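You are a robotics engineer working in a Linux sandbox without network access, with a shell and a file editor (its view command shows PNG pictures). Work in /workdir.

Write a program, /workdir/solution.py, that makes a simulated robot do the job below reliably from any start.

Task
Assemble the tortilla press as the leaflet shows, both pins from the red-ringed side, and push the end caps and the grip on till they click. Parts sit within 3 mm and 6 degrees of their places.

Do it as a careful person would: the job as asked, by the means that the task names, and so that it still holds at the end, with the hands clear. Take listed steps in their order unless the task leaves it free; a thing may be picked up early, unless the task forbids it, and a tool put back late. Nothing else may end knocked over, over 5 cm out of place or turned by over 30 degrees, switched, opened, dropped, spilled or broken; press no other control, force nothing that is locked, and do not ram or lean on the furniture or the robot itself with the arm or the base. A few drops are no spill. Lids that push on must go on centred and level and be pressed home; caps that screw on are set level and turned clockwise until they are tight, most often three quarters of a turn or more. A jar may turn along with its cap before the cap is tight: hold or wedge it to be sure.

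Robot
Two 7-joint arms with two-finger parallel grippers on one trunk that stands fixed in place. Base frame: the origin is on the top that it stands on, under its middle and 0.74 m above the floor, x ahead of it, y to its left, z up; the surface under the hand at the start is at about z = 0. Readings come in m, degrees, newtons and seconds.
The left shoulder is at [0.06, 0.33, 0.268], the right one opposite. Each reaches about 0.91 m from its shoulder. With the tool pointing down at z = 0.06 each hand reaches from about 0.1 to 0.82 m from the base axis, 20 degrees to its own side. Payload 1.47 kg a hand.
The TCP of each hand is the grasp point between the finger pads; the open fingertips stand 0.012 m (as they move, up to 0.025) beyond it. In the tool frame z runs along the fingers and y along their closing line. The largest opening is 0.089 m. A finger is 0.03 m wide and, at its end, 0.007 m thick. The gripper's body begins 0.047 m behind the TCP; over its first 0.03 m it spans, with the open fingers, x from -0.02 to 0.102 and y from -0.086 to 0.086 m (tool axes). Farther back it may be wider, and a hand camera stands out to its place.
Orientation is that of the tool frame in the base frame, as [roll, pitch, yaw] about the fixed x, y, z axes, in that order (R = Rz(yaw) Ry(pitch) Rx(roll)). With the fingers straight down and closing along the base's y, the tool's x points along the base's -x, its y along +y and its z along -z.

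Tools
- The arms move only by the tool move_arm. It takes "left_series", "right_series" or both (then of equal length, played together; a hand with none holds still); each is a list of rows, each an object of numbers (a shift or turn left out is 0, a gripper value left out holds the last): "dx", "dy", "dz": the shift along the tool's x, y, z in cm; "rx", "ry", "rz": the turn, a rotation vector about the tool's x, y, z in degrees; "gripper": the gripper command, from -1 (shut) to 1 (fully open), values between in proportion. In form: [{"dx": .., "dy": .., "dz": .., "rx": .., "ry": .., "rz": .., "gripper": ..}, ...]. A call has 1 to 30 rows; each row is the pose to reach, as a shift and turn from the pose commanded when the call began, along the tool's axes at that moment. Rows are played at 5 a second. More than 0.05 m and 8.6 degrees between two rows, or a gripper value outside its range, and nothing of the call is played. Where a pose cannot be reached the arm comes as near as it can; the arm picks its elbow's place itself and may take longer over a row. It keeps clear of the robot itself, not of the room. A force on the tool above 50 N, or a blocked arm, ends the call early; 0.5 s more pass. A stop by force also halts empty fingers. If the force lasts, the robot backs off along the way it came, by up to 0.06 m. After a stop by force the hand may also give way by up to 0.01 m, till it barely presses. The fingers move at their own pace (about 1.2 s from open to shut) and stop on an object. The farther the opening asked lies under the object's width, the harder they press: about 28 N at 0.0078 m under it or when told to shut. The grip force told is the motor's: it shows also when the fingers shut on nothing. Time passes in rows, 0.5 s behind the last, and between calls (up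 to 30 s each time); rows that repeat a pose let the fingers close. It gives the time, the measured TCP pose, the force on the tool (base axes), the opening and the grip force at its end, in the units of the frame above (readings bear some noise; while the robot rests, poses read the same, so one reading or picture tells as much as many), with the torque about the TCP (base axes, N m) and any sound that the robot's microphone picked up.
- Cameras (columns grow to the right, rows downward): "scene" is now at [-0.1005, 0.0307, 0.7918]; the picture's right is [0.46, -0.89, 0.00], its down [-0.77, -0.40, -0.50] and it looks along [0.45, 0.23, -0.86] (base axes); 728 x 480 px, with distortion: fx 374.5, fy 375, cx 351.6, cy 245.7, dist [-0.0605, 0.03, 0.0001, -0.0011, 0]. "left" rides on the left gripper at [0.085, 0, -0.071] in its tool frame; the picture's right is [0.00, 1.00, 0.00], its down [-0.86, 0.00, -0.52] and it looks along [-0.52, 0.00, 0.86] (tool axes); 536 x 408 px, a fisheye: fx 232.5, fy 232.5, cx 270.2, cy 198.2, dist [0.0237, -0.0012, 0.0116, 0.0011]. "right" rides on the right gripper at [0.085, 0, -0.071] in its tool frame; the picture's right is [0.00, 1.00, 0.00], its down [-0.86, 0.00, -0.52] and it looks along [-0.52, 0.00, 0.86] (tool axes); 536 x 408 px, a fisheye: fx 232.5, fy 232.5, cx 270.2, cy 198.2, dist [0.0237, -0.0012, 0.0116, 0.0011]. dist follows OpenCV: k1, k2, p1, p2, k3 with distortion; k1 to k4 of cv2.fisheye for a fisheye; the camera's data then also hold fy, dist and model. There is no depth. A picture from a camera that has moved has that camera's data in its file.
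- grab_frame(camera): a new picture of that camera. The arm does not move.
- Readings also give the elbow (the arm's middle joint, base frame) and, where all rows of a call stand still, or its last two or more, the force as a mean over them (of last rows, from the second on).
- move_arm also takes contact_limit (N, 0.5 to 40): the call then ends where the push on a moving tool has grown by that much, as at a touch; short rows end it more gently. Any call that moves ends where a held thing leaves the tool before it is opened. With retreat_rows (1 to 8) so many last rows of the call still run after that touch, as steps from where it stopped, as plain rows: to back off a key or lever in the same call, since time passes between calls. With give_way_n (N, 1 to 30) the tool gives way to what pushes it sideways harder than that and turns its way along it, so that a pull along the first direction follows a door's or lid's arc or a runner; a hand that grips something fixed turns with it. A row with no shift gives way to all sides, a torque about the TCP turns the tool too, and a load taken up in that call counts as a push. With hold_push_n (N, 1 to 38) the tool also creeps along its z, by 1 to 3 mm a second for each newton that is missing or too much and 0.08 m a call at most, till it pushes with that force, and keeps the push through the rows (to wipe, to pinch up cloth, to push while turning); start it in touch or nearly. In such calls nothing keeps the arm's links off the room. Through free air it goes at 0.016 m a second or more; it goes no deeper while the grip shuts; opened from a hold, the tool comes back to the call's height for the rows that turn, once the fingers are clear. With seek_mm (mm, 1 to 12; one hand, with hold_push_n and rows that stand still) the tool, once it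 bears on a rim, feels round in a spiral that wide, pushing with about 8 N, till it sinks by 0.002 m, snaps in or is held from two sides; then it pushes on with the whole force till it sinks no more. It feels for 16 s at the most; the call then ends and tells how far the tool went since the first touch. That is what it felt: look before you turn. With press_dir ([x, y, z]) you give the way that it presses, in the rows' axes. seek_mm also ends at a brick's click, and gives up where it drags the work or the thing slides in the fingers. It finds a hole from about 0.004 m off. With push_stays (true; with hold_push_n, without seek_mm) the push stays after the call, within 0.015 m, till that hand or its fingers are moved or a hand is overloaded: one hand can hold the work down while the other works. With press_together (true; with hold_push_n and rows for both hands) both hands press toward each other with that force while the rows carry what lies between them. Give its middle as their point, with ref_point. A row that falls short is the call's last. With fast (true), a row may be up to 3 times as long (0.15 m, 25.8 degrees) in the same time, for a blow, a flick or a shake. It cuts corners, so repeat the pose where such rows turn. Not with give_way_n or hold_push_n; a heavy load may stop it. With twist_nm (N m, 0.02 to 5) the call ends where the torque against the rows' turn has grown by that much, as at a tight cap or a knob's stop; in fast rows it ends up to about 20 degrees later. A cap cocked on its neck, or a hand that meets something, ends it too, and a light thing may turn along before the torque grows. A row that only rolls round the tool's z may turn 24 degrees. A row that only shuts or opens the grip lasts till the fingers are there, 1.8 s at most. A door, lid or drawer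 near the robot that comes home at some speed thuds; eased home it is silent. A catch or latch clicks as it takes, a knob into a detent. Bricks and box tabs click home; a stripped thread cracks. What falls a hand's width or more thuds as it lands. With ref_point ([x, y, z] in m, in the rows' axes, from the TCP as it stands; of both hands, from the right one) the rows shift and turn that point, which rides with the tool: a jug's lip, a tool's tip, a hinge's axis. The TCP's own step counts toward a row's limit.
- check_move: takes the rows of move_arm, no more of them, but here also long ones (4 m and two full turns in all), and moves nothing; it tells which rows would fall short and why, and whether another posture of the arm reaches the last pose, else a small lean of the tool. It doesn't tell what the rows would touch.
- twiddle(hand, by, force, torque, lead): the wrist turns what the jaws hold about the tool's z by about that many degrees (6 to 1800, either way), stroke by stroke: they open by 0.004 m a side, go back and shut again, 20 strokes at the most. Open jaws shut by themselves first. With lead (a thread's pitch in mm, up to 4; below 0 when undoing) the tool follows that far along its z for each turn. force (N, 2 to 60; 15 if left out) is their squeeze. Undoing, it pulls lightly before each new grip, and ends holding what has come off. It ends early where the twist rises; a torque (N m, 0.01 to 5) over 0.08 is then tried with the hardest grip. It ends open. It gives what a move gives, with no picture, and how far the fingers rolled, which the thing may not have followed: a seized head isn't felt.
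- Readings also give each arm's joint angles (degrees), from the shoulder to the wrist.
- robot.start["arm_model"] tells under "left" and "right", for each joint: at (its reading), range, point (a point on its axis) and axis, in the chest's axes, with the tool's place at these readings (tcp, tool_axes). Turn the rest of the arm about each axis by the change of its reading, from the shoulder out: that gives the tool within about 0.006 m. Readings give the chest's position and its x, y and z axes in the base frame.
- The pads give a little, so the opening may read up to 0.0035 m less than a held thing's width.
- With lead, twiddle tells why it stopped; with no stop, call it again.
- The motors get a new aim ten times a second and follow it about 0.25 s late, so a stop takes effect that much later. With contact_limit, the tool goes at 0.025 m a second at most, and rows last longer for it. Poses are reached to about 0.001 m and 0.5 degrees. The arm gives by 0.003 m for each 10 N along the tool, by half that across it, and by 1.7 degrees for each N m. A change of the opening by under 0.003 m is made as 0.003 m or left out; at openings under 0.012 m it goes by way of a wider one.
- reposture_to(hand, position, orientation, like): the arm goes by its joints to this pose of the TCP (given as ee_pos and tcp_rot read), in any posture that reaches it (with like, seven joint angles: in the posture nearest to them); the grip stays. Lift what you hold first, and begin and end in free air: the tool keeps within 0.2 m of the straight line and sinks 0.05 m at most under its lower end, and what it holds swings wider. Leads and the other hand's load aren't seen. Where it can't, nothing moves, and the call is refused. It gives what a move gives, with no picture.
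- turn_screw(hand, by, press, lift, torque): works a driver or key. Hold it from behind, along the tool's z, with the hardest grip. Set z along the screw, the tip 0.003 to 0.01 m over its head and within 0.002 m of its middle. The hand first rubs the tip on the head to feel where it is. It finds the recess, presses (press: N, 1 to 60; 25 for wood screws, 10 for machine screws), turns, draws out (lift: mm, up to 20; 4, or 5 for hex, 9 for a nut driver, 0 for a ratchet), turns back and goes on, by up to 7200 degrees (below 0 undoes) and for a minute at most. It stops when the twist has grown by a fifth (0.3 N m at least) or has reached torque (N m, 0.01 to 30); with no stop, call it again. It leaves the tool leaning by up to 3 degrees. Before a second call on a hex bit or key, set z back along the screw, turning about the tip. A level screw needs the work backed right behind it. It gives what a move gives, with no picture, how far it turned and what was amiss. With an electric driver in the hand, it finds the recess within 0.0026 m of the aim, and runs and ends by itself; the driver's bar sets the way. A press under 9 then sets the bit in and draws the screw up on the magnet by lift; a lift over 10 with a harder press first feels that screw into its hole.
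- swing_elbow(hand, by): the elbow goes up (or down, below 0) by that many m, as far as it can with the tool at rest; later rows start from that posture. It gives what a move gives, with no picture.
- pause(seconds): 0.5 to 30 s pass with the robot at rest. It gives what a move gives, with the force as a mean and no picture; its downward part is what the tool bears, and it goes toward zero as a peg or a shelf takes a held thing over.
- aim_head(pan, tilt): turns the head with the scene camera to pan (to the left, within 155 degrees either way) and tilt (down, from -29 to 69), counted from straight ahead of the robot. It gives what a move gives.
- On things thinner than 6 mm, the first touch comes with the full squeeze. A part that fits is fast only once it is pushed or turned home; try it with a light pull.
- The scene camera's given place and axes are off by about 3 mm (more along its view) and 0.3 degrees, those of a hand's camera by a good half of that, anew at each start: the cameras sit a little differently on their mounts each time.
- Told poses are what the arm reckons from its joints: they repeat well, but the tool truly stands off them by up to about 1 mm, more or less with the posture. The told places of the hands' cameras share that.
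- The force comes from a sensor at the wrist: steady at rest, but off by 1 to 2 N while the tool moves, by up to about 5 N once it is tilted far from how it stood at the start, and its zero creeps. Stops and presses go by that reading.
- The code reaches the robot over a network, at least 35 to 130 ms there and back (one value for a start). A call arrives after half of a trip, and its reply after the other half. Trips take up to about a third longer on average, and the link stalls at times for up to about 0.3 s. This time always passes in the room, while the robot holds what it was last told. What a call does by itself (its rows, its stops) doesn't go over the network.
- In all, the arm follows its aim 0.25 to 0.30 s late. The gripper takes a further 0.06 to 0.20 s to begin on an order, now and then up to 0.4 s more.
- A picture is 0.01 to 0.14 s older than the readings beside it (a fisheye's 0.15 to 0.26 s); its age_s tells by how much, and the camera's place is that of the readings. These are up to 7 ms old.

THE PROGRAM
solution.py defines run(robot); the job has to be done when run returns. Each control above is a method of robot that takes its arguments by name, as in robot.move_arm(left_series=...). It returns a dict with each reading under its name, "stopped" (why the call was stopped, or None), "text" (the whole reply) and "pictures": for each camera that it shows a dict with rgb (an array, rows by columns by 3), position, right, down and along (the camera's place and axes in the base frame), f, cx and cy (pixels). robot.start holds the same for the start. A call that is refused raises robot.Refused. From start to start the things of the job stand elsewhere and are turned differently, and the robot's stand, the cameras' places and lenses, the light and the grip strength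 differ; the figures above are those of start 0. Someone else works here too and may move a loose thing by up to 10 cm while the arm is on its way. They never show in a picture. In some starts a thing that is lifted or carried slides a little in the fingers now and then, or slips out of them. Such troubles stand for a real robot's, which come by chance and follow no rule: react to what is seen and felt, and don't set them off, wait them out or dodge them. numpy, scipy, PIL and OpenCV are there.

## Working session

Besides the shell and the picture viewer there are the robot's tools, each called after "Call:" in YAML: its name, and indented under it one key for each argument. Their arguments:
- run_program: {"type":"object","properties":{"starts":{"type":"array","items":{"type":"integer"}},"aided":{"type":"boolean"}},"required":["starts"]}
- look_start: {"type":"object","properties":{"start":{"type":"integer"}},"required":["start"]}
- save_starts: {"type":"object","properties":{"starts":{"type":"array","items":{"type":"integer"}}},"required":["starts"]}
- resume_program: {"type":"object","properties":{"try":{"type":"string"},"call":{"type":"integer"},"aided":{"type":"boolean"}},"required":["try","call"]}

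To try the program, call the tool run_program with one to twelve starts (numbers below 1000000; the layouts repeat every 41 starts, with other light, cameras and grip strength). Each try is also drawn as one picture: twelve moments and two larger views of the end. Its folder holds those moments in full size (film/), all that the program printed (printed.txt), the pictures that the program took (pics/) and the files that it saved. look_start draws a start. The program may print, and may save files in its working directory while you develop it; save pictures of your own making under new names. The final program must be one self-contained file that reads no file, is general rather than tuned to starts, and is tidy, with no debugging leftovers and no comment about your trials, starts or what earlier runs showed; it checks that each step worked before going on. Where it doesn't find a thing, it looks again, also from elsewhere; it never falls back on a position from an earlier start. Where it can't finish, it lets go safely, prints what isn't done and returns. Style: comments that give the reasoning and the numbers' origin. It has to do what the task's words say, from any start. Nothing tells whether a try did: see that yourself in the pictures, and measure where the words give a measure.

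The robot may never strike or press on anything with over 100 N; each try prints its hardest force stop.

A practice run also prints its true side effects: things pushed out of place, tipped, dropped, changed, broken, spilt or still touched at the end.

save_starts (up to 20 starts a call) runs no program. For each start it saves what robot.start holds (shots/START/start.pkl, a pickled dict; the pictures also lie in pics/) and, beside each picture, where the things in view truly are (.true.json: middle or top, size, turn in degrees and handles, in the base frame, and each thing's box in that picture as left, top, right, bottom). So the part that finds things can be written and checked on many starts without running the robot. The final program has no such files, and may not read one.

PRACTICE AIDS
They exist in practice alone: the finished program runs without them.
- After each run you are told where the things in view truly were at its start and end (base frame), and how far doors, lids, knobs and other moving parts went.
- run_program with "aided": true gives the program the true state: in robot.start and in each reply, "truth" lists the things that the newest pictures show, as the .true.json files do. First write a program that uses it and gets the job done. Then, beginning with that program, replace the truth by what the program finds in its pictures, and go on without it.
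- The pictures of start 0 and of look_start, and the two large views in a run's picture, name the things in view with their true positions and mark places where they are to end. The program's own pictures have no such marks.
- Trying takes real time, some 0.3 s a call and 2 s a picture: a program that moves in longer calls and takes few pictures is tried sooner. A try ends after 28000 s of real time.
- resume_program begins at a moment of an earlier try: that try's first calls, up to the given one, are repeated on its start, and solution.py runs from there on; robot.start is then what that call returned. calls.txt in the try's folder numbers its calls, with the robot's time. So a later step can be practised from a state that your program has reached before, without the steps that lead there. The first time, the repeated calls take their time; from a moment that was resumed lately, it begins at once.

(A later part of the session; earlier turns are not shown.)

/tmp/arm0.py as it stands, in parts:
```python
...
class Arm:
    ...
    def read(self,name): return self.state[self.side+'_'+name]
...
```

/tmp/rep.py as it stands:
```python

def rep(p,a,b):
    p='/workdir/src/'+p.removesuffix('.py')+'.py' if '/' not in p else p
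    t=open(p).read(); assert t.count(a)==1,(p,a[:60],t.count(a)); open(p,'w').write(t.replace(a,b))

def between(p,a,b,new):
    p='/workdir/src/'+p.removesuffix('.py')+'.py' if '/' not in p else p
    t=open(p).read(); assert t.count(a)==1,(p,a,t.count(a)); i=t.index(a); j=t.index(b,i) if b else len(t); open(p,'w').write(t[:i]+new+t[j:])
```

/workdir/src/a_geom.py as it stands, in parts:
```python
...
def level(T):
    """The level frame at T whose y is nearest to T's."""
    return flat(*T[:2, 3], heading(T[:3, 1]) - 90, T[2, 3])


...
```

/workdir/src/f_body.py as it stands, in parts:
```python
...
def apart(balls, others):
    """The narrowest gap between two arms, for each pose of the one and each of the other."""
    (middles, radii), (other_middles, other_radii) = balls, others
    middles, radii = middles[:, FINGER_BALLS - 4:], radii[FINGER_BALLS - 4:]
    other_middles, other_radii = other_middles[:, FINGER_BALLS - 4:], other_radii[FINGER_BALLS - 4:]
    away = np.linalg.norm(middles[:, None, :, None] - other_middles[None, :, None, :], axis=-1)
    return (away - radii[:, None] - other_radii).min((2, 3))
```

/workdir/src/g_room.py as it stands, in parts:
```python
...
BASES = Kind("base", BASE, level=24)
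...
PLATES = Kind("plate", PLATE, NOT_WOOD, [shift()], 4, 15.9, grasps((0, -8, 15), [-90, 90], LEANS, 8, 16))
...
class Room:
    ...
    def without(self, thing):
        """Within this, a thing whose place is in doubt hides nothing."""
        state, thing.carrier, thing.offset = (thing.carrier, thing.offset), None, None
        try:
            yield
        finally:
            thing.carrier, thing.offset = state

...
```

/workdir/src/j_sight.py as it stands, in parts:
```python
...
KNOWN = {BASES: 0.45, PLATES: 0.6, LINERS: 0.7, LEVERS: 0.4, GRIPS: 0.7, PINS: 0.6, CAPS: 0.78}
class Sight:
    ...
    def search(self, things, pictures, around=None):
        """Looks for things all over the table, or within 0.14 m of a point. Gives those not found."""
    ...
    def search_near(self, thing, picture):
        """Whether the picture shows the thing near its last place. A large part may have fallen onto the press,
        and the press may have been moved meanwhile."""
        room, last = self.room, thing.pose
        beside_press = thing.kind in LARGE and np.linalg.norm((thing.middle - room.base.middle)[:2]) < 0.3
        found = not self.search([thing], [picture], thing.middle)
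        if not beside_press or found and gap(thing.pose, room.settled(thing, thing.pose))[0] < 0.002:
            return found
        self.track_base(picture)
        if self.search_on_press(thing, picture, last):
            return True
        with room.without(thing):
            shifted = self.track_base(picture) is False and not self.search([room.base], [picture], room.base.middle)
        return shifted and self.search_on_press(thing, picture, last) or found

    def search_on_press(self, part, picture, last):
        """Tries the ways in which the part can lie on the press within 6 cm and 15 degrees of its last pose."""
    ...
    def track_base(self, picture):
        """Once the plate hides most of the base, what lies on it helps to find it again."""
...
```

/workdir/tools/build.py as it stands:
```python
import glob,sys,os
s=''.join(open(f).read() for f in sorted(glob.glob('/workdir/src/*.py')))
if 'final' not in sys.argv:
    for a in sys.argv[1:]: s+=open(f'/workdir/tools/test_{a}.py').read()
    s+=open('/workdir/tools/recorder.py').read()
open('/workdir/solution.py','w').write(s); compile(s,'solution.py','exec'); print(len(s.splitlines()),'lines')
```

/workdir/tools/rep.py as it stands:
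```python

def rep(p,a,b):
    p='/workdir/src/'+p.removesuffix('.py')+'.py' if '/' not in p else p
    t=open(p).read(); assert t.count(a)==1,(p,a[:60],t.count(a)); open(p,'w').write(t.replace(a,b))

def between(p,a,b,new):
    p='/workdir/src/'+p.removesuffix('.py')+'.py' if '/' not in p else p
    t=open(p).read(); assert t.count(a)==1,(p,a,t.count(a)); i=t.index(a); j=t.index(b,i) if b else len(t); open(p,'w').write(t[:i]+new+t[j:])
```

View /tmp/a.png

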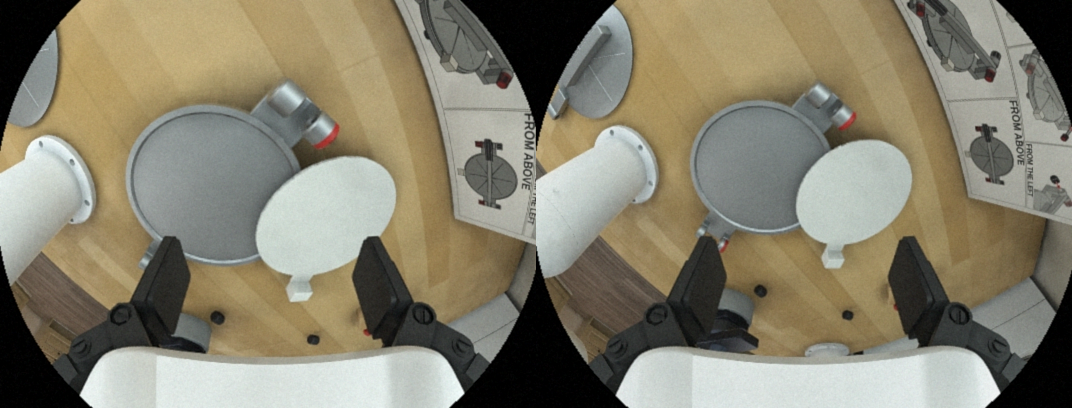

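```bash
cd /workdir && export OMP_NUM_THREADS=1 OPENBLAS_NUM_THREADS=1 && cat > /tmp/e.py <<'EOF'
exec(open('/workdir/tools/rep.py').read())
rep('j_sight','''        self.track_base(picture)
        if self.search_on_press(thing, picture, last):
            return True
        with room.without(thing):
            shifted = self.track_base(picture) is False and not self.search([room.base], [picture], room.base.middle)
        return shifted and self.search_on_press(thing, picture, last) or found
''','''        if not self.track_base(picture):
            with room.without(thing):
                self.search([room.base], [picture], room.base.middle)
        return self.search_on_press(thing, picture, last) or found
''')
EOF
python3 /tmp/e.py; cat src/i_plan.py
```

```text
# ----------------------------------------------------------------------------
# Planning: which hand and grasp for each step, and where the press has to stand for them
# ----------------------------------------------------------------------------

HOVER = 0.05 * UP       # above a grasp: the fingertips are then clear of all loose parts


class Seat:
    """Where a part belongs in the press's frame, and where it stands off before it goes in (mm)."""

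    def __init__(self, kind, place, stand_off, yaw=0):
        self.kind, self.pose = kind, pose(np.array(place) * MM) @ turn("z", yaw)
        self.stand_off = np.array(stand_off) * MM
        # It arrives with its underside at 85 mm, clear of the tall ears' 72 mm.
        self.arrival = self.stand_off + UP * (0.085 - self.pose[2, 3] - self.stand_off[2] - kind.shape.low[2])

    def at(self, T):
        """The same seat, aimed for a little otherwise."""
        seat = copy.copy(self)
        seat.pose = T
        return seat

    def outward(self, press):
        return press[:3, :3] @ self.stand_off

    def holds(self, part):
        """Whether the part is in the seat, with a margin for the measuring to the 3 mm and 6 degrees allowed."""
        off = apply(part.offset, self.kind.middle) - apply(self.pose, self.kind.middle)
        return np.hypot(*off[:2]) < 2.3 * MM and gap(part.offset, self.pose)[1] < 4

    def way(self, press):
        return np.array([press @ moved(self.pose, by) for by in (self.arrival, self.stand_off, 0 * UP, HOVER)])


LINER_SEAT = Seat(LINERS, (0, 0, 24), (0, 0, 10))
PLATE_SEAT = Seat(PLATES, (0, 0, 28), (0, 0, 26))
LEVER_SEAT = Seat(LEVERS, (0, 115, 62), (0, 0, 24))
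GRIP_SEAT = Seat(GRIPS, (0, -59, 62), (0, -68, 0), 90)
PIN_SEATS = [Seat(PINS, np.add(hinge, (22.7, 0, 0.3)), (68, 0, 0)) for hinge in (HINGE, PIVOT)]
CAP_SEATS = [Seat(CAPS, np.add(hinge, (-23, 0, -0.3)), (-22, 0, 0)) for hinge in (HINGE, PIVOT)]
SEATS = [LINER_SEAT, PLATE_SEAT, LEVER_SEAT, GRIP_SEAT] + PIN_SEATS + CAP_SEATS

# Tool poses in the press's frame: the wide open jaws over a pin's head and its cap; the jaws on
# a tall ear, to hold the press; the jaws on the far tongue, to draw it along.
SQUEEZES = [grasps(hinge, [90, -90], (0, 12, -12, 24, -24), 9, 83) for hinge in (HINGE, PIVOT)]
HOLDS = [G for x in (26, -26) for G in grasps(np.add(PIVOT, (x, 0, 0)), [0, 180], (0, 12, -12, 24), 8, 21)]
TOWS = grasps((0, 112, 19), [90, -90], [0], 7, 44)
HOLD_OPENING, TOW_OPENING = 0.035, 0.062


def leaning(poses):
    """A cost for the fingers' lean: upright grasps have the most pad on the part."""
    return 4 * (1 + np.asarray(poses)[..., 2, 2])


class Planner:
    def __init__(self, room):
        self.room = room

    def picking(self, side, part, grasps, places):
        """The cost of gripping the part, per place where it might lie and per grasp."""
        poses = np.reshape(places, (-1, 1, 4, 4)) @ np.array(grasps)
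        strain = self.room.strain(side, [poses, pose(HOVER) @ poses], part.kind.opening,
                                  [part, self.room.rest] + (self.room.press if part.carrier else []))
        return strain.max(0) + leaning(grasps)

    def seating(self, side, seat):
        """The cost of bringing a part to its seat, per fitting grasp."""
        poses = seat.way(self.room.base.pose)[:, None] @ np.array(seat.kind.fitting)
        cost = self.room.strain(side, poses, seat.kind.opening, self.room.press).max(0)
        if seat is GRIP_SEAT and np.isfinite(cost).any():
            cost += self.holding(side, poses[2]).min(1)
        return cost

    def working(self, side, tools, opening):
        """The cost of each of the tool poses at the press."""
        poses = self.room.base.pose @ np.array(tools)
        return self.room.strain(side, [poses, pose(HOVER) @ poses], opening, self.room.press).max(0) + leaning(tools)

    def holding(self, side, poses):
        """The cost of each hold for the other hand, per pose of this one."""
        other = OTHER[side]
        free = apart(Posture(side, poses, GRIPS.opening).balls(),
                     Posture(other, self.room.base.pose @ np.array(HOLDS), HOLD_OPENING).balls()) - 0.03
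        return self.working(other, HOLDS, HOLD_OPENING) + np.where(free > 0, ramp(free, 0.04), np.inf)

    def direct(self, part, seat):
        """The ways to take the part straight to its seat, as (cost, side, grasp), the best first."""
        ways = []
        for side in SHOULDER:
            costs = self.picking(side, part, part.kind.fitting, part.pose)[0] + self.seating(side, seat)
            ways += [(cost, side, G) for cost, G in zip(costs, part.kind.fitting) if np.isfinite(cost)]
        return sorted(ways, key=lambda way: way[0])

    def spots(self, part):
        """Free places on the table for the part, the nearest first."""
        table = self.room.table
        places = np.array([table.frame @ part.kind.lying(x, y, yaw)
                           for x in np.arange(-table.half[0], table.half[0], 0.05)
                           for y in np.arange(-table.half[1], table.half[1], 0.05) for yaw in range(0, 360, 45)])
        places = places[np.argsort(np.linalg.norm(places[:, :2, 3] - part.pose[:2, 3], axis=1))]
        for batch in np.array_split(places, 20):
            hulls = part.shape.hull @ batch[:, :3, :3].transpose(0, 2, 1) + batch[:, None, :3, 3]
            free = batch[self.room.distance(hulls, [part]).min(1) > 0.035]
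            if len(free):
                yield free

    def resting_place(self, side, part):
        """Where to put the load down: where it came from, or else nearby."""
        G = [inv(part.offset)]
        if part.home is not None and self.picking(side, part, G, pose(0.004 * UP) @ part.home).min() < 4:
            return part.home
        for places in self.spots(part):
            costs = self.picking(side, part, G, pose(0.006 * UP) @ places)[:, 0]
            if costs.min() < leaning(part.offset) + 0.5:
                return places[costs.argmin()]
        raise Mishap(f"there is no room to lay the {part.name} down")

    def lay_aside(self, part, seat, holds):
        """Where to lay the part with one of the holds (cost, side, grasp), so that it can go
        straight to its seat from there. Gives (cost, side, grasp, place), or None."""
        seating, best = {side: self.seating(side, seat) for side in SHOULDER}, (np.inf,)
        for rank, places in enumerate(self.spots(part)):
            if best[0] < 0.1 * rank + min(hold[0] for hold in holds) + min(map(min, seating.values())) + 0.2:
                break
            onward = np.min([(self.picking(side, part, part.kind.fitting, places) + seating[side]).min(1)
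                             for side in SHOULDER], 0)
            places, onward = places[np.isfinite(onward)], onward[np.isfinite(onward)]
            for cost, side, G in holds if len(places) else ():
                costs = cost + 0.1 * rank + onward + self.picking(side, part, [G], places)[:, 0]
                if costs.min() < best[0]:
                    best = costs.min(), side, G, places[costs.argmin()]
        return best if np.isfinite(best[0]) else None

    def handover(self, side, part):
        """A free spot over which the other hand can take the lever by its other flanks, both hands leaning
        by 45 degrees. Gives the two tool poses and the lever's pose as the other hand has it."""
        G, other, opening = inv(part.offset), OTHER[side], part.kind.opening
        # The fingers are 30 mm wide; they keep 25 or 35 mm apart on the bar.
        y = apply(G, 0.02 * UP)[1] / MM
        takes = [H for by in (55, 65) for H in grasps((0, y - by if y > -100 else y + by, 0), [90, -90], [0], 5, 12)]
        best = (np.inf,)
        for places in self.spots(part):
            for roll, H, height in itertools.product((45, -45), takes, (0.1, 0.16)):
                held, taken = (pose(height * UP) @ places @ turn("y", angle) for angle in (-roll, roll))
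                costs = self.room.strain(side, held @ G, opening) + self.room.strain(
                    other, [taken @ H, taken @ H @ shift(z=-0.05)], opening).max(0)
                for k in np.argsort(costs)[:3]:
                    giving, taking = held[k] @ G, taken[k] @ H
                    if costs[k] < best[0] and apart(Posture(side, giving, opening).balls(),
                                                    Posture(other, taking, opening).balls()) > 0.01:
                        best = costs[k], giving, taking, taken[k]
            if best[0] < 0.5:
                break
        if not np.isfinite(best[0]):
            raise Mishap("the hands can't meet to turn the lever")
        return best[1:]

    def holds(self, part):
        """All the ways to lift the part, as (cost, side, grasp), the best first."""
        ways = [(cost, side, G) for side in SHOULDER
                for cost, G in zip(self.picking(side, part, part.kind.grasps, part.pose)[0], part.kind.grasps)]
        return sorted((way for way in ways if np.isfinite(way[0])), key=lambda way: way[0])

    def remaining(self, place, pickings, limit):
        """The cost of the steps to come with the press at that place, or 4 mm off it: it shifts a little as it
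        is worked on. Infinite if that is over the limit."""
        room, worst = self.room, 0
        for x, y in ((4, 0), (-4, 0), (0, 4), (0, -4)):
            with room.supposing():
                room.base.put(place @ shift(x * MM, y * MM))
                total = 0
                for k in (4, 6, 2, 5, 7, 3):
                    part, seat = room.parts[k], SEATS[k]
                    if part.carrier is None:
                        total += min((self.seating(side, seat) + pickings[part, side]).min() for side in SHOULDER)
                        part.put(room.base.pose @ seat.pose, room.base)
                    if part.kind is CAPS:
                        total += min(self.working(side, SQUEEZES[k - 6], OPEN).min() for side in SHOULDER)
                    if total > limit:
                        return np.inf
            worst = max(worst, total)
        return worst

    def work_place(self):
        """If the arms can't do the rest well where the press stands: the side, the tool pose
        on the press and the press's poses on the way to a better place. Else None."""
        start = self.room.base.pose
        # A part that can't go straight to its seat has to be laid down between. A pin could roll away then.
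        pickings = {(part, side): np.minimum(self.picking(side, part, part.kind.fitting, part.pose)[0],
                                             4 if part.kind is PINS else 0.5)
                    for part in self.room.parts[2:] for side in SHOULDER}
        best, way = self.remaining(start, pickings, np.inf), None
        moves = [(2 + 6 * np.hypot(x, y) + abs(yaw) / 60, moved(start @ turn("z", yaw), (x, y, 0)))
                 for x in np.arange(-0.2, 0.21, 0.04) for y in np.arange(-0.28, 0.29, 0.04)
                 for yaw in range(-90, 91, 15)]
        for cost, goal in sorted(moves, key=lambda move: move[0]):
            if cost >= best:
                break
            if not self.stands_free([goal]):
                continue
            cost += self.remaining(goal, pickings, best - cost)
            if cost < best:
                strain, *tow = self.tow(goal)
                if cost + strain < best:
                    best, way = cost + strain, tow
        return way

    def stands_free(self, places):
        hull = np.vstack([apply(inv(self.room.base.pose) @ t.pose, t.shape.hull[::2]) for t in self.room.press])
        return self.room.distance(np.array([apply(T, hull) for T in places]), self.room.press).min() > 0.012

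    def tow(self, goal):
        """Drawn by its far tongue, the press turns about a point 40 mm to the other side of its middle,
        like a cart. So it is turned, moved along its y and turned again; the jaws then bear no twist."""
        base, start, axle = self.room.base, self.room.base.pose, shift(0, -0.04, 0)
        a, b = start @ axle, goal @ axle
        course = wrap(2 * (heading(b[:2, 3] - a[:2, 3]) - heading(a[:2, 1]))) / 2 if gap(a, b)[0] > 0.01 else 0
        stations = [a, a @ turn("z", course), pose(b[:3, 3], (a @ turn("z", course))[:3, :3]), b]
        places = [start] + [T @ inv(axle) for A, B in zip(stations, stations[1:]) for T in steps(A, B, 0.01, 4)]
        best = np.inf, None, None, places
        if self.stands_free(places[3::2]):
            for side, G in itertools.product(SHOULDER, TOWS):
                poses = np.array(places) @ G
                with self.room.supposing():
                    base.put(shift(0, 0, -1))
                    cost = self.room.strain(side, [poses, pose(HOVER) @ poses], TOW_OPENING).max()
                if cost < best[0] and np.ptp(Posture(side, poses).roll) < 180:
                    best = cost, side, G, places
        return best
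```

```bash
cd /workdir && export OMP_NUM_THREADS=1 OPENBLAS_NUM_THREADS=1 && cat > /tmp/e.py <<'EOF'
exec(open('/workdir/tools/rep.py').read())
between('j_sight','''        """Measures a thing again.''','''        pivot = level(thing.pose''','''        """Measures a thing again. It is taken to be within `tight` of its last pose, unless it fits clearly
        better within `loose`: one view can't tell all freedoms apart. Guesses (pose, reach, the gain that they
        need) are tried while the score is poor or under `sure`, or if that pose was a rough one. Tells whether
        the thing is there, or None if too little of its place shows or the score lies in the range of `doubt`."""
        on_metal = thing.kind is PLATES and thing.carrier is self.room.base
        screens, known = self.screens([thing]), KNOWN[BASES if on_metal else thing.kind]
''')
EOF
python3 /tmp/e.py; cat tools/t3.py; python3 tools/build.py
```

```text
import sys; sys.path.insert(0,'/workdir/tools')
from offline import *
def lean(G): return int(round(np.degrees(np.arccos(-G[2,2]))))
def do(room,pl,part,seat):
    w=pl.direct(part,seat); h=pl.holds(part); txt=''
    if not w or w[0][0]>2.5:
        r=pl.lay_aside(part,seat,h[:6]) if h else None
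        if r and (not w or r[0]+1<w[0][0]):
            txt=f'T{r[1][0]}{lean(r[2])}>'; part.put(r[3]); w=pl.direct(part,seat)
    txt=f'{part.name}:'+txt+(f'{w[0][1][0]}{lean(w[0][2])}({w[0][0]:.1f})' if w else 'FAIL'+('seat' if h else 'pick'))
    part.put(room.base.pose@seat.pose,room.base); return txt
for s in map(int,sys.argv[1:]):
    t=time.time()
    try: room=true_room(s,np.random.default_rng(s))
    except IndexError: print(s,'missing truth'); continue
    if any(p.offset is None for p in room.parts): print(s,'missing truth'); continue
    pl=Planner(room); li,pa,le,gr,p1,p2,c1,c2=room.parts
    out=[do(room,pl,li,LINER_SEAT),do(room,pl,pa,PLATE_SEAT)]
    B=room.base.pose; way=pl.work_place()
    if way:
        room.base.put(way[2][-1]); out.append(f'TOW{way[0][0]} {np.round((room.base.pose-B)[:2,3]*100)} {wrap(yaw_of(room.base.pose)-yaw_of(B)):.0f}')
    for part,seat in((p1,PIN_SEATS[0]),(c1,CAP_SEATS[0]),(le,LEVER_SEAT),(p2,PIN_SEATS[1]),(c2,CAP_SEATS[1]),(gr,GRIP_SEAT)): out.append(do(room,pl,part,seat))
    out.append('sq %.1f %.1f'%tuple(min(pl.working(side,q,OPEN).min() for side in SHOULDER) for q in SQUEEZES))
    print(s,B[:2,3].round(2),' '.join(out),f'{time.time()-t:.0f}s',flush=True)
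2326 lines
```

Call:
run_program:
  starts: [74,79,80,64,82,83,84,85,86,87,88,89]
  aided: true

```text
start 74: the program ran to its end; ended at 466 s after 294 calls; force stops 0; side effects: none; picture: runs/029_start74/film.png
truly, at the start (base frame, m): tortilla press base middle [0.292, 0.258, 0.036], turned -81.0 degrees; press liner middle [0.268, 0.047, 0.011], turned -176.0 degrees; pressing plate middle [0.1, 0.485, 0.013], turned -92.0 degrees; press lever middle [0.39, 0.532, 0.008], turned -91.0 degrees; press pin middle [0.314, -0.134, 0.02], turned -15.0 degrees; press pin middle [0.371, -0.149, 0.02], turned 165.0 degrees; lever grip middle [0.242, 0.703, 0.011], turned -97.0 degrees; end cap middle [0.094, 0.016, 0.01], turned -94.0 degrees; end cap middle [0.199, -0.148, 0.01], turned -68.0 degrees; leaflet middle [0.572, 0.235, 0.133], turned -87.0 degrees; pin rest middle [0.344, -0.135, 0.011], turned -105.0 degrees
truly, at the end (base frame, m): tortilla press base middle [0.333, 0.106, 0.036], turned -86.0 degrees; press liner middle [0.334, 0.09, 0.035], turned -86.0 degrees; pressing plate middle [0.312, 0.104, 0.041], turned -86.0 degrees; press lever middle [0.334, 0.105, 0.062], turned -86.0 degrees; press pin middle [0.218, 0.095, 0.039], turned 4.0 degrees; press pin middle [0.448, 0.113, 0.062], turned -174.0 degrees; lever grip middle [0.235, 0.098, 0.062], turned -86.0 degrees; end cap middle [0.445, 0.146, 0.062], turned -6.0 degrees; end cap middle [0.216, 0.129, 0.039], turned 4.0 degrees; pin rest middle [0.345, -0.135, 0.011], turned -105.0 degrees; leaflet middle [0.572, 0.235, 0.133], turned -87.0 degrees
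truly, parts that move: stove front left knob turns from 180 (shut) to 0 (open) degrees: 180 at the start, 180 to 180 on the way, 180 at the end

END calls=294 t=466.0 cpu=48

start 79: the program ran to its end; ended at 517 s after 307 calls; force stops 0; side effects: none; picture: runs/029_start79/film.png
truly, at the start (base frame, m): tortilla press base middle [0.34, 0.246, 0.036], turned -92.0 degrees; press liner middle [0.282, 0.043, 0.011], turned -179.0 degrees; pressing plate middle [0.256, 0.479, 0.013], turned -92.0 degrees; press lever middle [0.219, 0.593, 0.008], turned -90.0 degrees; press pin middle [0.386, -0.146, 0.02], turned 37.0 degrees; press pin middle [0.433, -0.11, 0.02], turned -142.0 degrees; lever grip middle [0.225, 0.674, 0.011], turned -117.0 degrees; end cap middle [0.115, 0.05, 0.01], turned -78.0 degrees; end cap middle [0.29, -0.145, 0.01], turned -114.0 degrees; pin rest middle [0.405, -0.123, 0.011], turned -53.0 degrees; leaflet middle [0.584, 0.25, 0.133], turned -90.0 degrees
truly, at the end (base frame, m): tortilla press base middle [0.347, 0.087, 0.036], turned -94.0 degrees; press liner middle [0.346, 0.071, 0.035], turned -93.0 degrees; pressing plate middle [0.327, 0.087, 0.041], turned -94.0 degrees; press lever middle [0.348, 0.086, 0.062], turned -93.0 degrees; press pin middle [0.232, 0.093, 0.038], turned -4.0 degrees; press pin middle [0.462, 0.078, 0.062], turned 177.0 degrees; lever grip middle [0.249, 0.092, 0.062], turned -93.0 degrees; end cap middle [0.464, 0.111, 0.062], turned -4.0 degrees; end cap middle [0.234, 0.126, 0.038], turned 176.0 degrees; pin rest middle [0.406, -0.122, 0.011], turned -53.0 degrees; leaflet middle [0.584, 0.25, 0.133], turned -90.0 degrees
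truly, parts that move: stove front left knob turns from 180 (shut) to 0 (open) degrees: 180 at the start, 180 to 180 on the way, 180 at the end

END calls=307 t=516.7 cpu=43

start 80: the program ran to its end; ended at 511 s after 314 calls; force stops 0; side effects: none; picture: runs/029_start80/film.png
truly, at the start (base frame, m): tortilla press base middle [0.323, 0.257, 0.036], turned -89.0 degrees; press liner middle [0.293, 0.038, 0.011], turned -179.0 degrees; pressing plate middle [0.313, 0.476, 0.013], turned 83.0 degrees; press lever middle [0.263, 0.597, 0.008], turned -90.0 degrees; press pin middle [0.332, -0.096, 0.02], turned -38.0 degrees; press pin middle [0.379, -0.132, 0.02], turned 142.0 degrees; lever grip middle [0.361, 0.676, 0.011], turned -80.0 degrees; end cap middle [0.127, -0.048, 0.01], turned -130.0 degrees; end cap middle [0.231, -0.117, 0.01], turned -62.0 degrees; pin rest middle [0.36, -0.109, 0.011], turned -128.0 degrees; leaflet middle [0.584, 0.25, 0.133], turned -90.0 degrees
truly, at the end (base frame, m): tortilla press base middle [0.289, 0.176, 0.036], turned -59.0 degrees; press liner middle [0.298, 0.163, 0.035], turned -58.0 degrees; pressing plate middle [0.272, 0.166, 0.041], turned -58.0 degrees; press lever middle [0.29, 0.176, 0.062], turned -58.0 degrees; press pin middle [0.192, 0.115, 0.038], turned 31.0 degrees; press pin middle [0.388, 0.235, 0.062], turned -146.0 degrees; lever grip middle [0.206, 0.124, 0.062], turned -58.0 degrees; end cap middle [0.175, 0.143, 0.038], turned -149.0 degrees; end cap middle [0.37, 0.264, 0.062], turned -141.0 degrees; pin rest middle [0.359, -0.109, 0.011], turned -128.0 degrees; leaflet middle [0.584, 0.25, 0.133], turned -90.0 degrees
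truly, parts that move: stove front left knob turns from 180 (shut) to 0 (open) degrees: 180 at the start, 180 to 180 on the way, 180 at the end

END calls=314 t=511.1 cpu=42

start 64: the program ran to its end; ended at 473 s after 290 calls; force stops 0; side effects: none; picture: runs/029_start64/film.png
truly, at the start (base frame, m): tortilla press base middle [0.262, 0.253, 0.036], turned -94.0 degrees; press liner middle [0.276, 0.053, 0.011], turned -174.0 degrees; pressing plate middle [0.204, 0.479, 0.013], turned -90.0 degrees; press lever middle [0.198, 0.597, 0.008], turned -90.0 degrees; press pin middle [0.439, -0.069, 0.02], turned 18.0 degrees; press pin middle [0.495, -0.051, 0.02], turned -162.0 degrees; lever grip middle [0.398, 0.671, 0.011], turned -86.0 degrees; end cap middle [0.128, -0.029, 0.01], turned -68.0 degrees; end cap middle [0.238, -0.152, 0.01], turned -90.0 degrees; pin rest middle [0.465, -0.054, 0.011], turned -72.0 degrees; leaflet middle [0.552, 0.364, 0.133], turned -86.0 degrees
truly, at the end (base frame, m): tortilla press base middle [0.302, 0.136, 0.036], turned -81.0 degrees; press liner middle [0.303, 0.12, 0.035], turned -82.0 degrees; pressing plate middle [0.282, 0.132, 0.041], turned -82.0 degrees; press lever middle [0.302, 0.135, 0.062], turned -81.0 degrees; press pin middle [0.188, 0.117, 0.039], turned 9.0 degrees; press pin middle [0.416, 0.151, 0.062], turned -170.0 degrees; lever grip middle [0.205, 0.12, 0.062], turned -81.0 degrees; end cap middle [0.41, 0.184, 0.062], turned 6.0 degrees; end cap middle [0.183, 0.15, 0.039], turned 9.0 degrees; leaflet middle [0.552, 0.364, 0.133], turned -86.0 degrees; pin rest middle [0.465, -0.054, 0.011], turned -72.0 degrees
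truly, parts that move: stove front left knob turns from 180 (shut) to 0 (open) degrees: 180 at the start, 180 to 180 on the way, 180 at the end

END calls=290 t=472.8 cpu=43

start 82: the program ran to its end; ended at 391 s after 250 calls; force stops 0; side effects: none; picture: runs/029_start82/film.png
truly, at the start (base frame, m): tortilla press base middle [0.356, 0.252, 0.036], turned -88.0 degrees; press liner middle [0.331, 0.042, 0.011], turned -176.0 degrees; pressing plate middle [0.391, 0.467, 0.013], turned -179.0 degrees; press lever middle [0.352, 0.607, 0.008], turned -90.0 degrees; press pin middle [0.525, -0.005, 0.02], turned -11.0 degrees; press pin middle [0.583, -0.016, 0.02], turned 169.0 degrees; lever grip middle [0.416, 0.666, 0.011], turned -70.0 degrees; end cap middle [0.393, -0.125, 0.01], turned -118.0 degrees; end cap middle [0.185, -0.05, 0.01], turned -69.0 degrees; pin rest middle [0.555, -0.004, 0.011], turned -101.0 degrees; leaflet middle [0.645, 0.292, 0.133], turned -92.0 degrees
truly, at the end (base frame, m): tortilla press base middle [0.36, 0.252, 0.036], turned -89.0 degrees; press liner middle [0.36, 0.236, 0.035], turned -89.0 degrees; pressing plate middle [0.34, 0.251, 0.041], turned -89.0 degrees; press lever middle [0.362, 0.252, 0.062], turned -89.0 degrees; press pin middle [0.245, 0.248, 0.038], turned 1.0 degrees; press pin middle [0.475, 0.252, 0.062], turned -179.0 degrees; lever grip middle [0.263, 0.251, 0.062], turned -89.0 degrees; end cap middle [0.244, 0.281, 0.038], turned 1.0 degrees; end cap middle [0.475, 0.286, 0.062], turned 0.0 degrees; leaflet middle [0.645, 0.292, 0.133], turned -92.0 degrees; pin rest middle [0.556, -0.004, 0.011], turned -101.0 degrees
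truly, parts that move: stove front left knob turns from 180 (shut) to 0 (open) degrees: 180 at the start, 180 to 180 on the way, 180 at the end

END calls=250 t=391.0 cpu=31

start 83: the program ran to its end; ended at 460 s after 283 calls; force stops 0; side effects: none; picture: runs/029_start83/film.png
truly, at the start (base frame, m): tortilla press base middle [0.396, -0.132, 0.036], turned -43.0 degrees; press liner middle [0.529, -0.263, 0.011], turned -135.0 degrees; pressing plate middle [0.168, -0.044, 0.013], turned -42.0 degrees; press lever middle [0.146, 0.127, 0.008], turned -50.0 degrees; press pin middle [0.631, -0.353, 0.02], turned 30.0 degrees; press pin middle [0.683, -0.323, 0.02], turned -150.0 degrees; lever grip middle [0.053, 0.19, 0.011], turned -27.0 degrees; end cap middle [0.414, -0.424, 0.01], turned -79.0 degrees; end cap middle [0.614, -0.477, 0.01], turned -32.0 degrees; leaflet middle [0.573, 0.087, 0.133], turned -42.0 degrees; pin rest middle [0.654, -0.332, 0.011], turned -60.0 degrees
truly, at the end (base frame, m): tortilla press base middle [0.398, -0.13, 0.036], turned -43.0 degrees; press liner middle [0.41, -0.14, 0.035], turned -43.0 degrees; pressing plate middle [0.384, -0.145, 0.041], turned -44.0 degrees; press lever middle [0.399, -0.13, 0.062], turned -43.0 degrees; press pin middle [0.478, -0.048, 0.061], turned 47.0 degrees; press pin middle [0.32, -0.215, 0.038], turned -133.0 degrees; lever grip middle [0.332, -0.202, 0.062], turned -43.0 degrees; end cap middle [0.453, -0.025, 0.061], turned -133.0 degrees; end cap middle [0.296, -0.192, 0.038], turned -133.0 degrees; leaflet middle [0.573, 0.087, 0.133], turned -42.0 degrees; pin rest middle [0.653, -0.332, 0.011], turned -59.0 degrees
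truly, parts that move: stove front left knob turns from 180 (shut) to 0 (open) degrees: 180 at the start, 180 to 180 on the way, 180 at the end
liner slipped out of fingers x1
END calls=283 t=459.6 cpu=31

start 84: the program ran to its end; ended at 357 s after 234 calls; force stops 0; side effects: none; picture: runs/029_start84/film.png
truly, at the start (base frame, m): tortilla press base middle [0.376, -0.168, 0.036], turned -89.0 degrees; press liner middle [0.369, -0.363, 0.011], turned 177.0 degrees; pressing plate middle [0.434, 0.072, 0.013], turned -98.0 degrees; press lever middle [0.506, 0.208, 0.008], turned -92.0 degrees; press pin middle [0.425, -0.505, 0.02], turned -34.0 degrees; press pin middle [0.473, -0.538, 0.02], turned 146.0 degrees; lever grip middle [0.322, 0.216, 0.011], turned -75.0 degrees; end cap middle [0.205, -0.358, 0.01], turned -59.0 degrees; end cap middle [0.221, -0.502, 0.01], turned -80.0 degrees; pin rest middle [0.453, -0.516, 0.011], turned -124.0 degrees; leaflet middle [0.664, -0.151, 0.133], turned -91.0 degrees
truly, at the end (base frame, m): tortilla press base middle [0.381, -0.169, 0.036], turned -89.0 degrees; press liner middle [0.381, -0.184, 0.035], turned -89.0 degrees; pressing plate middle [0.36, -0.17, 0.041], turned -90.0 degrees; press lever middle [0.382, -0.169, 0.062], turned -89.0 degrees; press pin middle [0.266, -0.172, 0.039], turned 1.0 degrees; press pin middle [0.496, -0.169, 0.062], turned -178.0 degrees; lever grip middle [0.284, -0.171, 0.062], turned -89.0 degrees; end cap middle [0.265, -0.138, 0.039], turned 1.0 degrees; end cap middle [0.495, -0.135, 0.062], turned -177.0 degrees; pin rest middle [0.454, -0.517, 0.011], turned -124.0 degrees; leaflet middle [0.664, -0.151, 0.133], turned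 -91.0 degrees
truly, parts that move: stove front left knob turns from 180 (shut) to 0 (open) degrees: 180 at the start, 180 to 180 on the way, 180 at the end

END calls=234 t=356.7 cpu=29

start 85: the program ran to its end; ended at 518 s after 301 calls; force stops 0; side effects: none; picture: runs/029_start85/film.png
truly, at the start (base frame, m): tortilla press base middle [0.308, -0.265, 0.036], turned -91.0 degrees; press liner middle [0.306, -0.454, 0.011], turned 180.0 degrees; pressing plate middle [0.245, -0.045, 0.013], turned 78.0 degrees; press lever middle [0.244, 0.103, 0.008], turned -82.0 degrees; press pin middle [0.321, -0.622, 0.02], turned 12.0 degrees; press pin middle [0.379, -0.61, 0.02], turned -168.0 degrees; lever grip middle [0.387, 0.162, 0.011], turned -98.0 degrees; end cap middle [0.171, -0.605, 0.01], turned -88.0 degrees; end cap middle [0.112, -0.623, 0.01], turned -107.0 degrees; leaflet middle [0.566, -0.113, 0.133], turned -90.0 degrees; stove front left knob middle [0.086, -0.985, 0.117], turned to 180.0 degrees (shut 180.0, open 0.0); pin rest middle [0.349, -0.61, 0.011], turned -78.0 degrees
truly, at the end (base frame, m): tortilla press base middle [0.309, -0.112, 0.036], turned -119.0 degrees; press liner middle [0.3, -0.127, 0.035], turned -118.0 degrees; pressing plate middle [0.291, -0.102, 0.041], turned -119.0 degrees; press lever middle [0.31, -0.113, 0.062], turned -119.0 degrees; press pin middle [0.409, -0.168, 0.062], turned -29.0 degrees; press pin middle [0.207, -0.057, 0.038], turned 151.0 degrees; lever grip middle [0.224, -0.065, 0.062], turned -119.0 degrees; end cap middle [0.224, -0.028, 0.038], turned 151.0 degrees; end cap middle [0.425, -0.139, 0.062], turned 152.0 degrees; leaflet middle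 [0.566, -0.113, 0.133], turned -90.0 degrees
truly, parts that move: stove front left knob turns from 180 (shut) to 0 (open) degrees: 180 at the start, 180 to 180 on the way, 180 at the end
plate slipped out of fingers x1
END calls=301 t=517.9 cpu=52

start 86: the program ran to its end; ended at 526 s after 317 calls; force stops 0; side effects: none; picture: runs/029_start86/film.png
truly, at the start (base frame, m): tortilla press base middle [0.269, 0.233, 0.036], turned -88.0 degrees; press liner middle [0.289, 0.04, 0.011], turned -180.0 degrees; pressing plate middle [0.235, 0.46, 0.013], turned -79.0 degrees; press lever middle [0.331, 0.606, 0.008], turned -95.0 degrees; press pin middle [0.326, -0.155, 0.02], turned 3.0 degrees; press pin middle [0.384, -0.152, 0.02], turned -177.0 degrees; lever grip middle [0.292, 0.709, 0.011], turned -107.0 degrees; end cap middle [0.294, -0.083, 0.01], turned -111.0 degrees; end cap middle [0.23, -0.15, 0.01], turned -91.0 degrees; leaflet middle [0.555, 0.183, 0.133], turned -88.0 degrees; pin rest middle [0.355, -0.147, 0.011], turned -87.0 degrees
truly, at the end (base frame, m): tortilla press base middle [0.272, 0.157, 0.036], turned -60.0 degrees; press liner middle [0.279, 0.144, 0.035], turned -60.0 degrees; pressing plate middle [0.254, 0.148, 0.041], turned -60.0 degrees; press lever middle [0.273, 0.157, 0.062], turned -60.0 degrees; press pin middle [0.373, 0.213, 0.062], turned 29.0 degrees; press pin middle [0.173, 0.099, 0.039], turned -149.0 degrees; lever grip middle [0.187, 0.108, 0.062], turned -60.0 degrees; end cap middle [0.356, 0.242, 0.062], turned 19.0 degrees; end cap middle [0.156, 0.128, 0.039], turned 29.0 degrees; pin rest middle [0.356, -0.147, 0.011], turned -88.0 degrees; leaflet middle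 [0.555, 0.183, 0.133], turned -88.0 degrees
truly, parts that move: stove front left knob turns from 180 (shut) to 0 (open) degrees: 180 at the start, 180 to 180 on the way, 180 at the end

END calls=317 t=526.0 cpu=44

start 87: the program ran to its end; ended at 399 s after 241 calls; force stops 0; side effects: none; picture: runs/029_start87/film.png
truly, at the start (base frame, m): tortilla press base middle [0.385, -0.253, 0.036], turned -91.0 degrees; press liner middle [0.406, -0.452, 0.011], turned -180.0 degrees; pressing plate middle [0.357, -0.057, 0.013], turned 90.0 degrees; press lever middle [0.336, 0.068, 0.008], turned -86.0 degrees; press pin middle [0.381, -0.653, 0.02], turned -22.0 degrees; press pin middle [0.435, -0.674, 0.02], turned 159.0 degrees; lever grip middle [0.498, 0.175, 0.011], turned -126.0 degrees; end cap middle [0.192, -0.489, 0.01], turned -80.0 degrees; end cap middle [0.242, -0.606, 0.01], turned -90.0 degrees; stove front left knob middle [0.186, -0.985, 0.117], turned to 180.0 degrees (shut 180.0, open 0.0); leaflet middle [0.639, -0.151, 0.133], turned -90.0 degrees; pin rest middle [0.41, -0.658, 0.011], turned -111.0 degrees
truly, at the end (base frame, m): tortilla press base middle [0.388, -0.253, 0.036], turned -90.0 degrees; press liner middle [0.389, -0.269, 0.035], turned -90.0 degrees; pressing plate middle [0.368, -0.254, 0.041], turned -91.0 degrees; press lever middle [0.389, -0.253, 0.062], turned -90.0 degrees; press pin middle [0.503, -0.255, 0.062], turned 0.0 degrees; press pin middle [0.273, -0.254, 0.038], turned 180.0 degrees; lever grip middle [0.29, -0.252, 0.062], turned -90.0 degrees; end cap middle [0.503, -0.222, 0.062], turned 0.0 degrees; end cap middle [0.273, -0.22, 0.038], turned 0.0 degrees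; leaflet middle [0.639, -0.151, 0.133], turned -90.0 degrees; pin rest middle [0.41, -0.657, 0.011], turned -111.0 degrees
truly, parts that move: stove front left knob turns from 180 (shut) to 0 (open) degrees: 180 at the start, 180 to 180 on the way, 180 at the end

END calls=241 t=398.9 cpu=30

start 88: the program ran to its end; ended at 545 s after 350 calls; force stops 0; side effects: none; picture: runs/029_start88/film.png
truly, at the start (base frame, m): tortilla press base middle [0.276, -0.256, 0.036], turned -89.0 degrees; press liner middle [0.263, -0.457, 0.011], turned 175.0 degrees; pressing plate middle [0.208, -0.042, 0.013], turned 180.0 degrees; press lever middle [0.302, 0.101, 0.008], turned -93.0 degrees; press pin middle [0.318, -0.599, 0.02], turned -5.0 degrees; press pin middle [0.377, -0.604, 0.02], turned 175.0 degrees; lever grip middle [0.396, 0.185, 0.011], turned -64.0 degrees; end cap middle [0.235, -0.576, 0.01], turned -85.0 degrees; end cap middle [0.088, -0.576, 0.01], turned -122.0 degrees; leaflet middle [0.553, -0.217, 0.133], turned -96.0 degrees; stove front left knob middle [0.086, -0.985, 0.117], turned to 180.0 degrees (shut 180.0, open 0.0); pin rest middle [0.348, -0.595, 0.011], turned -95.0 degrees
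truly, at the end (base frame, m): tortilla press base middle [0.321, -0.097, 0.036], turned -89.0 degrees; press liner middle [0.32, -0.114, 0.035], turned -89.0 degrees; pressing plate middle [0.301, -0.098, 0.041], turned -89.0 degrees; press lever middle [0.323, -0.097, 0.062], turned -89.0 degrees; press pin middle [0.206, -0.101, 0.038], turned 1.0 degrees; press pin middle [0.436, -0.096, 0.062], turned -178.0 degrees; lever grip middle [0.224, -0.099, 0.062], turned -89.0 degrees; end cap middle [0.435, -0.063, 0.062], turned -6.0 degrees; end cap middle [0.205, -0.067, 0.038], turned -179.0 degrees; leaflet middle [0.553, -0.217, 0.133], turned -96.0 degrees; pin rest middle [0.348, -0.594, 0.011], turned -95.0 degrees
truly, parts that move: stove front left knob turns from 180 (shut) to 0 (open) degrees: 180 at the start, 180 to 180 on the way, 180 at the end
liner slipped out of fingers x1
END calls=350 t=544.8 cpu=42

start 89: the program ran to its end; ended at 458 s after 276 calls; force stops 0; side effects: none; picture: runs/029_start89/film.png
truly, at the start (base frame, m): tortilla press base middle [0.296, 0.242, 0.036], turned -92.0 degrees; press liner middle [0.26, 0.046, 0.011], turned -179.0 degrees; pressing plate middle [0.346, 0.467, 0.013], turned -101.0 degrees; press lever middle [0.339, 0.609, 0.008], turned -94.0 degrees; press pin middle [0.326, -0.123, 0.02], turned -23.0 degrees; press pin middle [0.38, -0.146, 0.02], turned 157.0 degrees; lever grip middle [0.164, 0.553, 0.011], turned -103.0 degrees; end cap middle [0.11, -0.022, 0.01], turned -53.0 degrees; end cap middle [0.198, -0.13, 0.01], turned -54.0 degrees; leaflet middle [0.584, 0.25, 0.133], turned -90.0 degrees; pin rest middle [0.356, -0.128, 0.011], turned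 -113.0 degrees
truly, at the end (base frame, m): tortilla press base middle [0.301, 0.125, 0.036], turned -79.0 degrees; press liner middle [0.304, 0.11, 0.035], turned -79.0 degrees; pressing plate middle [0.281, 0.122, 0.041], turned -79.0 degrees; press lever middle [0.302, 0.126, 0.062], turned -79.0 degrees; press pin middle [0.414, 0.146, 0.061], turned 11.0 degrees; press pin middle [0.189, 0.101, 0.038], turned -169.0 degrees; lever grip middle [0.205, 0.108, 0.062], turned -79.0 degrees; end cap middle [0.408, 0.18, 0.061], turned -169.0 degrees; end cap middle [0.182, 0.134, 0.038], turned -169.0 degrees; leaflet middle [0.584, 0.25, 0.133], turned -90.0 degrees; pin rest middle [0.356, -0.129, 0.011], turned -114.0 degrees
truly, parts that move: stove front left knob turns from 180 (shut) to 0 (open) degrees: 180 at the start, 180 to 180 on the way, 180 at the end

END calls=276 t=458.2 cpu=40
```

```bash
cd /workdir && export OMP_NUM_THREADS=1 OPENBLAS_NUM_THREADS=1; python3 tools/score.py 29; grep -H -E "Mishap|Not done|Done" runs/029_*/trace.txt | cut -c1-160; cat tools/score.py
```

```text
029_64 liner(-0.5 -1.5 0|-1) plate(0.8 -0.4 0|-1) lever(1.0 -2.2 0|0) grip(0.6 -1.3 0|0) pin -0 pin 2 cap 2 cap 0 
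029_74 liner(-0.5 -0.1 0|0) plate(0.5 -1.1 0|0) lever(1.1 -1.1 0|0) grip(1.1 -1.3 0|0) pin 2 pin 0 cap 0 cap 1 
029_79 liner(-0.5 0.1 0|1) plate(1.4 0.0 0|0) lever(0.9 -0.9 0|1) grip(1.8 -1.1 0|1) pin 1 pin -0 cap 0 cap 1 
029_80 liner(-0.7 1.0 0|1) plate(-0.2 0.3 0|1) lever(0.5 -1.1 0|1) grip(1.8 -0.9 0|1) pin 1 pin -1 cap 2 cap -1 
029_82 liner(-0.5 -0.3 0|0) plate(0.7 -0.0 0|0) lever(0.0 -0.0 0|0) grip(-0.7 -0.0 0|0) pin 1 pin 1 cap 1 cap 1 
029_83 liner(-0.9 0.9 0|0) plate(-0.0 -0.5 0|-1) lever(0.7 -1.3 0|0) grip(0.8 -0.7 0|0) pin 2 pin -0 cap 1 cap 0 
029_84 liner(-1.5 -0.3 0|0) plate(0.6 -1.0 0|-1) lever(0.0 -1.0 0|0) grip(0.3 -0.0 0|0) pin -0 pin 1 cap -1 cap 0 
029_85 liner(1.0 -0.6 0|1) plate(-0.0 -0.6 0|0) lever(0.4 -0.6 0|0) grip(0.1 -0.1 0|0) pin -1 pin 0 cap 0 cap -0 
029_86 liner(-1.7 -0.4 0|0) plate(-1.2 -0.1 0|0) lever(0.5 -1.1 0|0) grip(-0.1 -1.1 0|0) pin 1 pin -0 cap 1 cap -0 
029_87 liner(-0.5 1.0 0|0) plate(1.0 -0.0 0|-1) lever(0.0 -1.0 0|0) grip(-1.0 -1.0 0|0) pin 1 pin -0 cap 2 cap -1 
029_88 liner(0.5 -1.3 0|0) plate(0.7 -0.0 0|0) lever(0.0 -0.0 0|0) grip(0.3 -0.0 0|0) pin 1 pin 0 cap 0 cap 0 
029_89 liner(-1.2 0.1 0|0) plate(-0.9 -0.2 0|0) lever(-0.8 -0.8 0|0) grip(-1.6 -0.5 0|0) pin -0 pin 1 cap -1 cap 1 
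runs/029_start64/trace.txt:Done: the press is assembled.
runs/029_start74/trace.txt:Done: the press is assembled.
runs/029_start79/trace.txt:Done: the press is assembled.
runs/029_start80/trace.txt:Done: the press is assembled.
runs/029_start82/trace.txt:Done: the press is assembled.
runs/029_start83/trace.txt:Mishap: the liner slipped out of the fingers
runs/029_start83/trace.txt:Done: the press is assembled.
runs/029_start84/trace.txt:Done: the press is assembled.
runs/029_start85/trace.txt:Mishap: the plate slipped out of the fingers
runs/029_start85/trace.txt:Done: the press is assembled.
runs/029_start86/trace.txt:Done: the press is assembled.
runs/029_start87/trace.txt:Done: the press is assembled.
runs/029_start88/trace.txt:Mishap: the liner slipped out of the fingers
runs/029_start88/trace.txt:Done: the press is assembled.
runs/029_start89/trace.txt:Done: the press is assembled.
"""score.py RUN...: end state (mm, deg) of aided runs in the press's frame, less the nominal place."""
import sys,glob,pickle,numpy as np
NOM={'press liner':[(16.5,0,35)],'pressing plate':[(0,-20,41)],'press lever':[(0,2,62)],'lever grip':[(0,-97,62)],
 'press pin':[(1,-115,38.5),(1,115,61.5)],'end cap':[(-32.5,-115,38.5),(-32.5,115,61.5)]}
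for run in sys.argv[1:]:
  for d in sorted(glob.glob(f'/workdir/runs/{int(run):03d}_*')):
    try: L=pickle.load(open(d+'/log.pkl','rb'))
    except Exception: continue
    seen={}
    for _,_,r in L:
        by={}
        for x in r.get('truth') or []: by.setdefault(x['name'],[]).append(x)
        seen.update(by)
    if 'tortilla press base' not in seen: continue
    b=seen['tortilla press base'][0]; a=np.radians(b['yaw']); R=np.array([[np.cos(a),-np.sin(a),0],[np.sin(a),np.cos(a),0],[0,0,1]])
    out=[];worst=0
    for n,noms in NOM.items():
        for x in seen.get(n,[]):
            p=R.T@(np.array(x['centre'])-[*b['centre'][:2],0])*1000
            e=min((p-np.array(q) for q in noms),key=np.linalg.norm)
            if n in('press pin','end cap'): out.append(f"{n[-3:]} {e[0]:.0f}"+("" if np.linalg.norm(e[1:])<3 else " OFF"))
            else: out.append(f"{n.split()[-1]}({e[0]:.1f} {e[1]:.1f} {e[2]:.0f}|{(x['yaw']-b['yaw']+180)%360-180:.0f})")
            worst=max(worst,np.linalg.norm(e))
    print(d.split('/')[-1].replace('start',''),' '.join(out) if worst<30 else 'UNFINISHED', '  <<<' if worst>3 else '')
```

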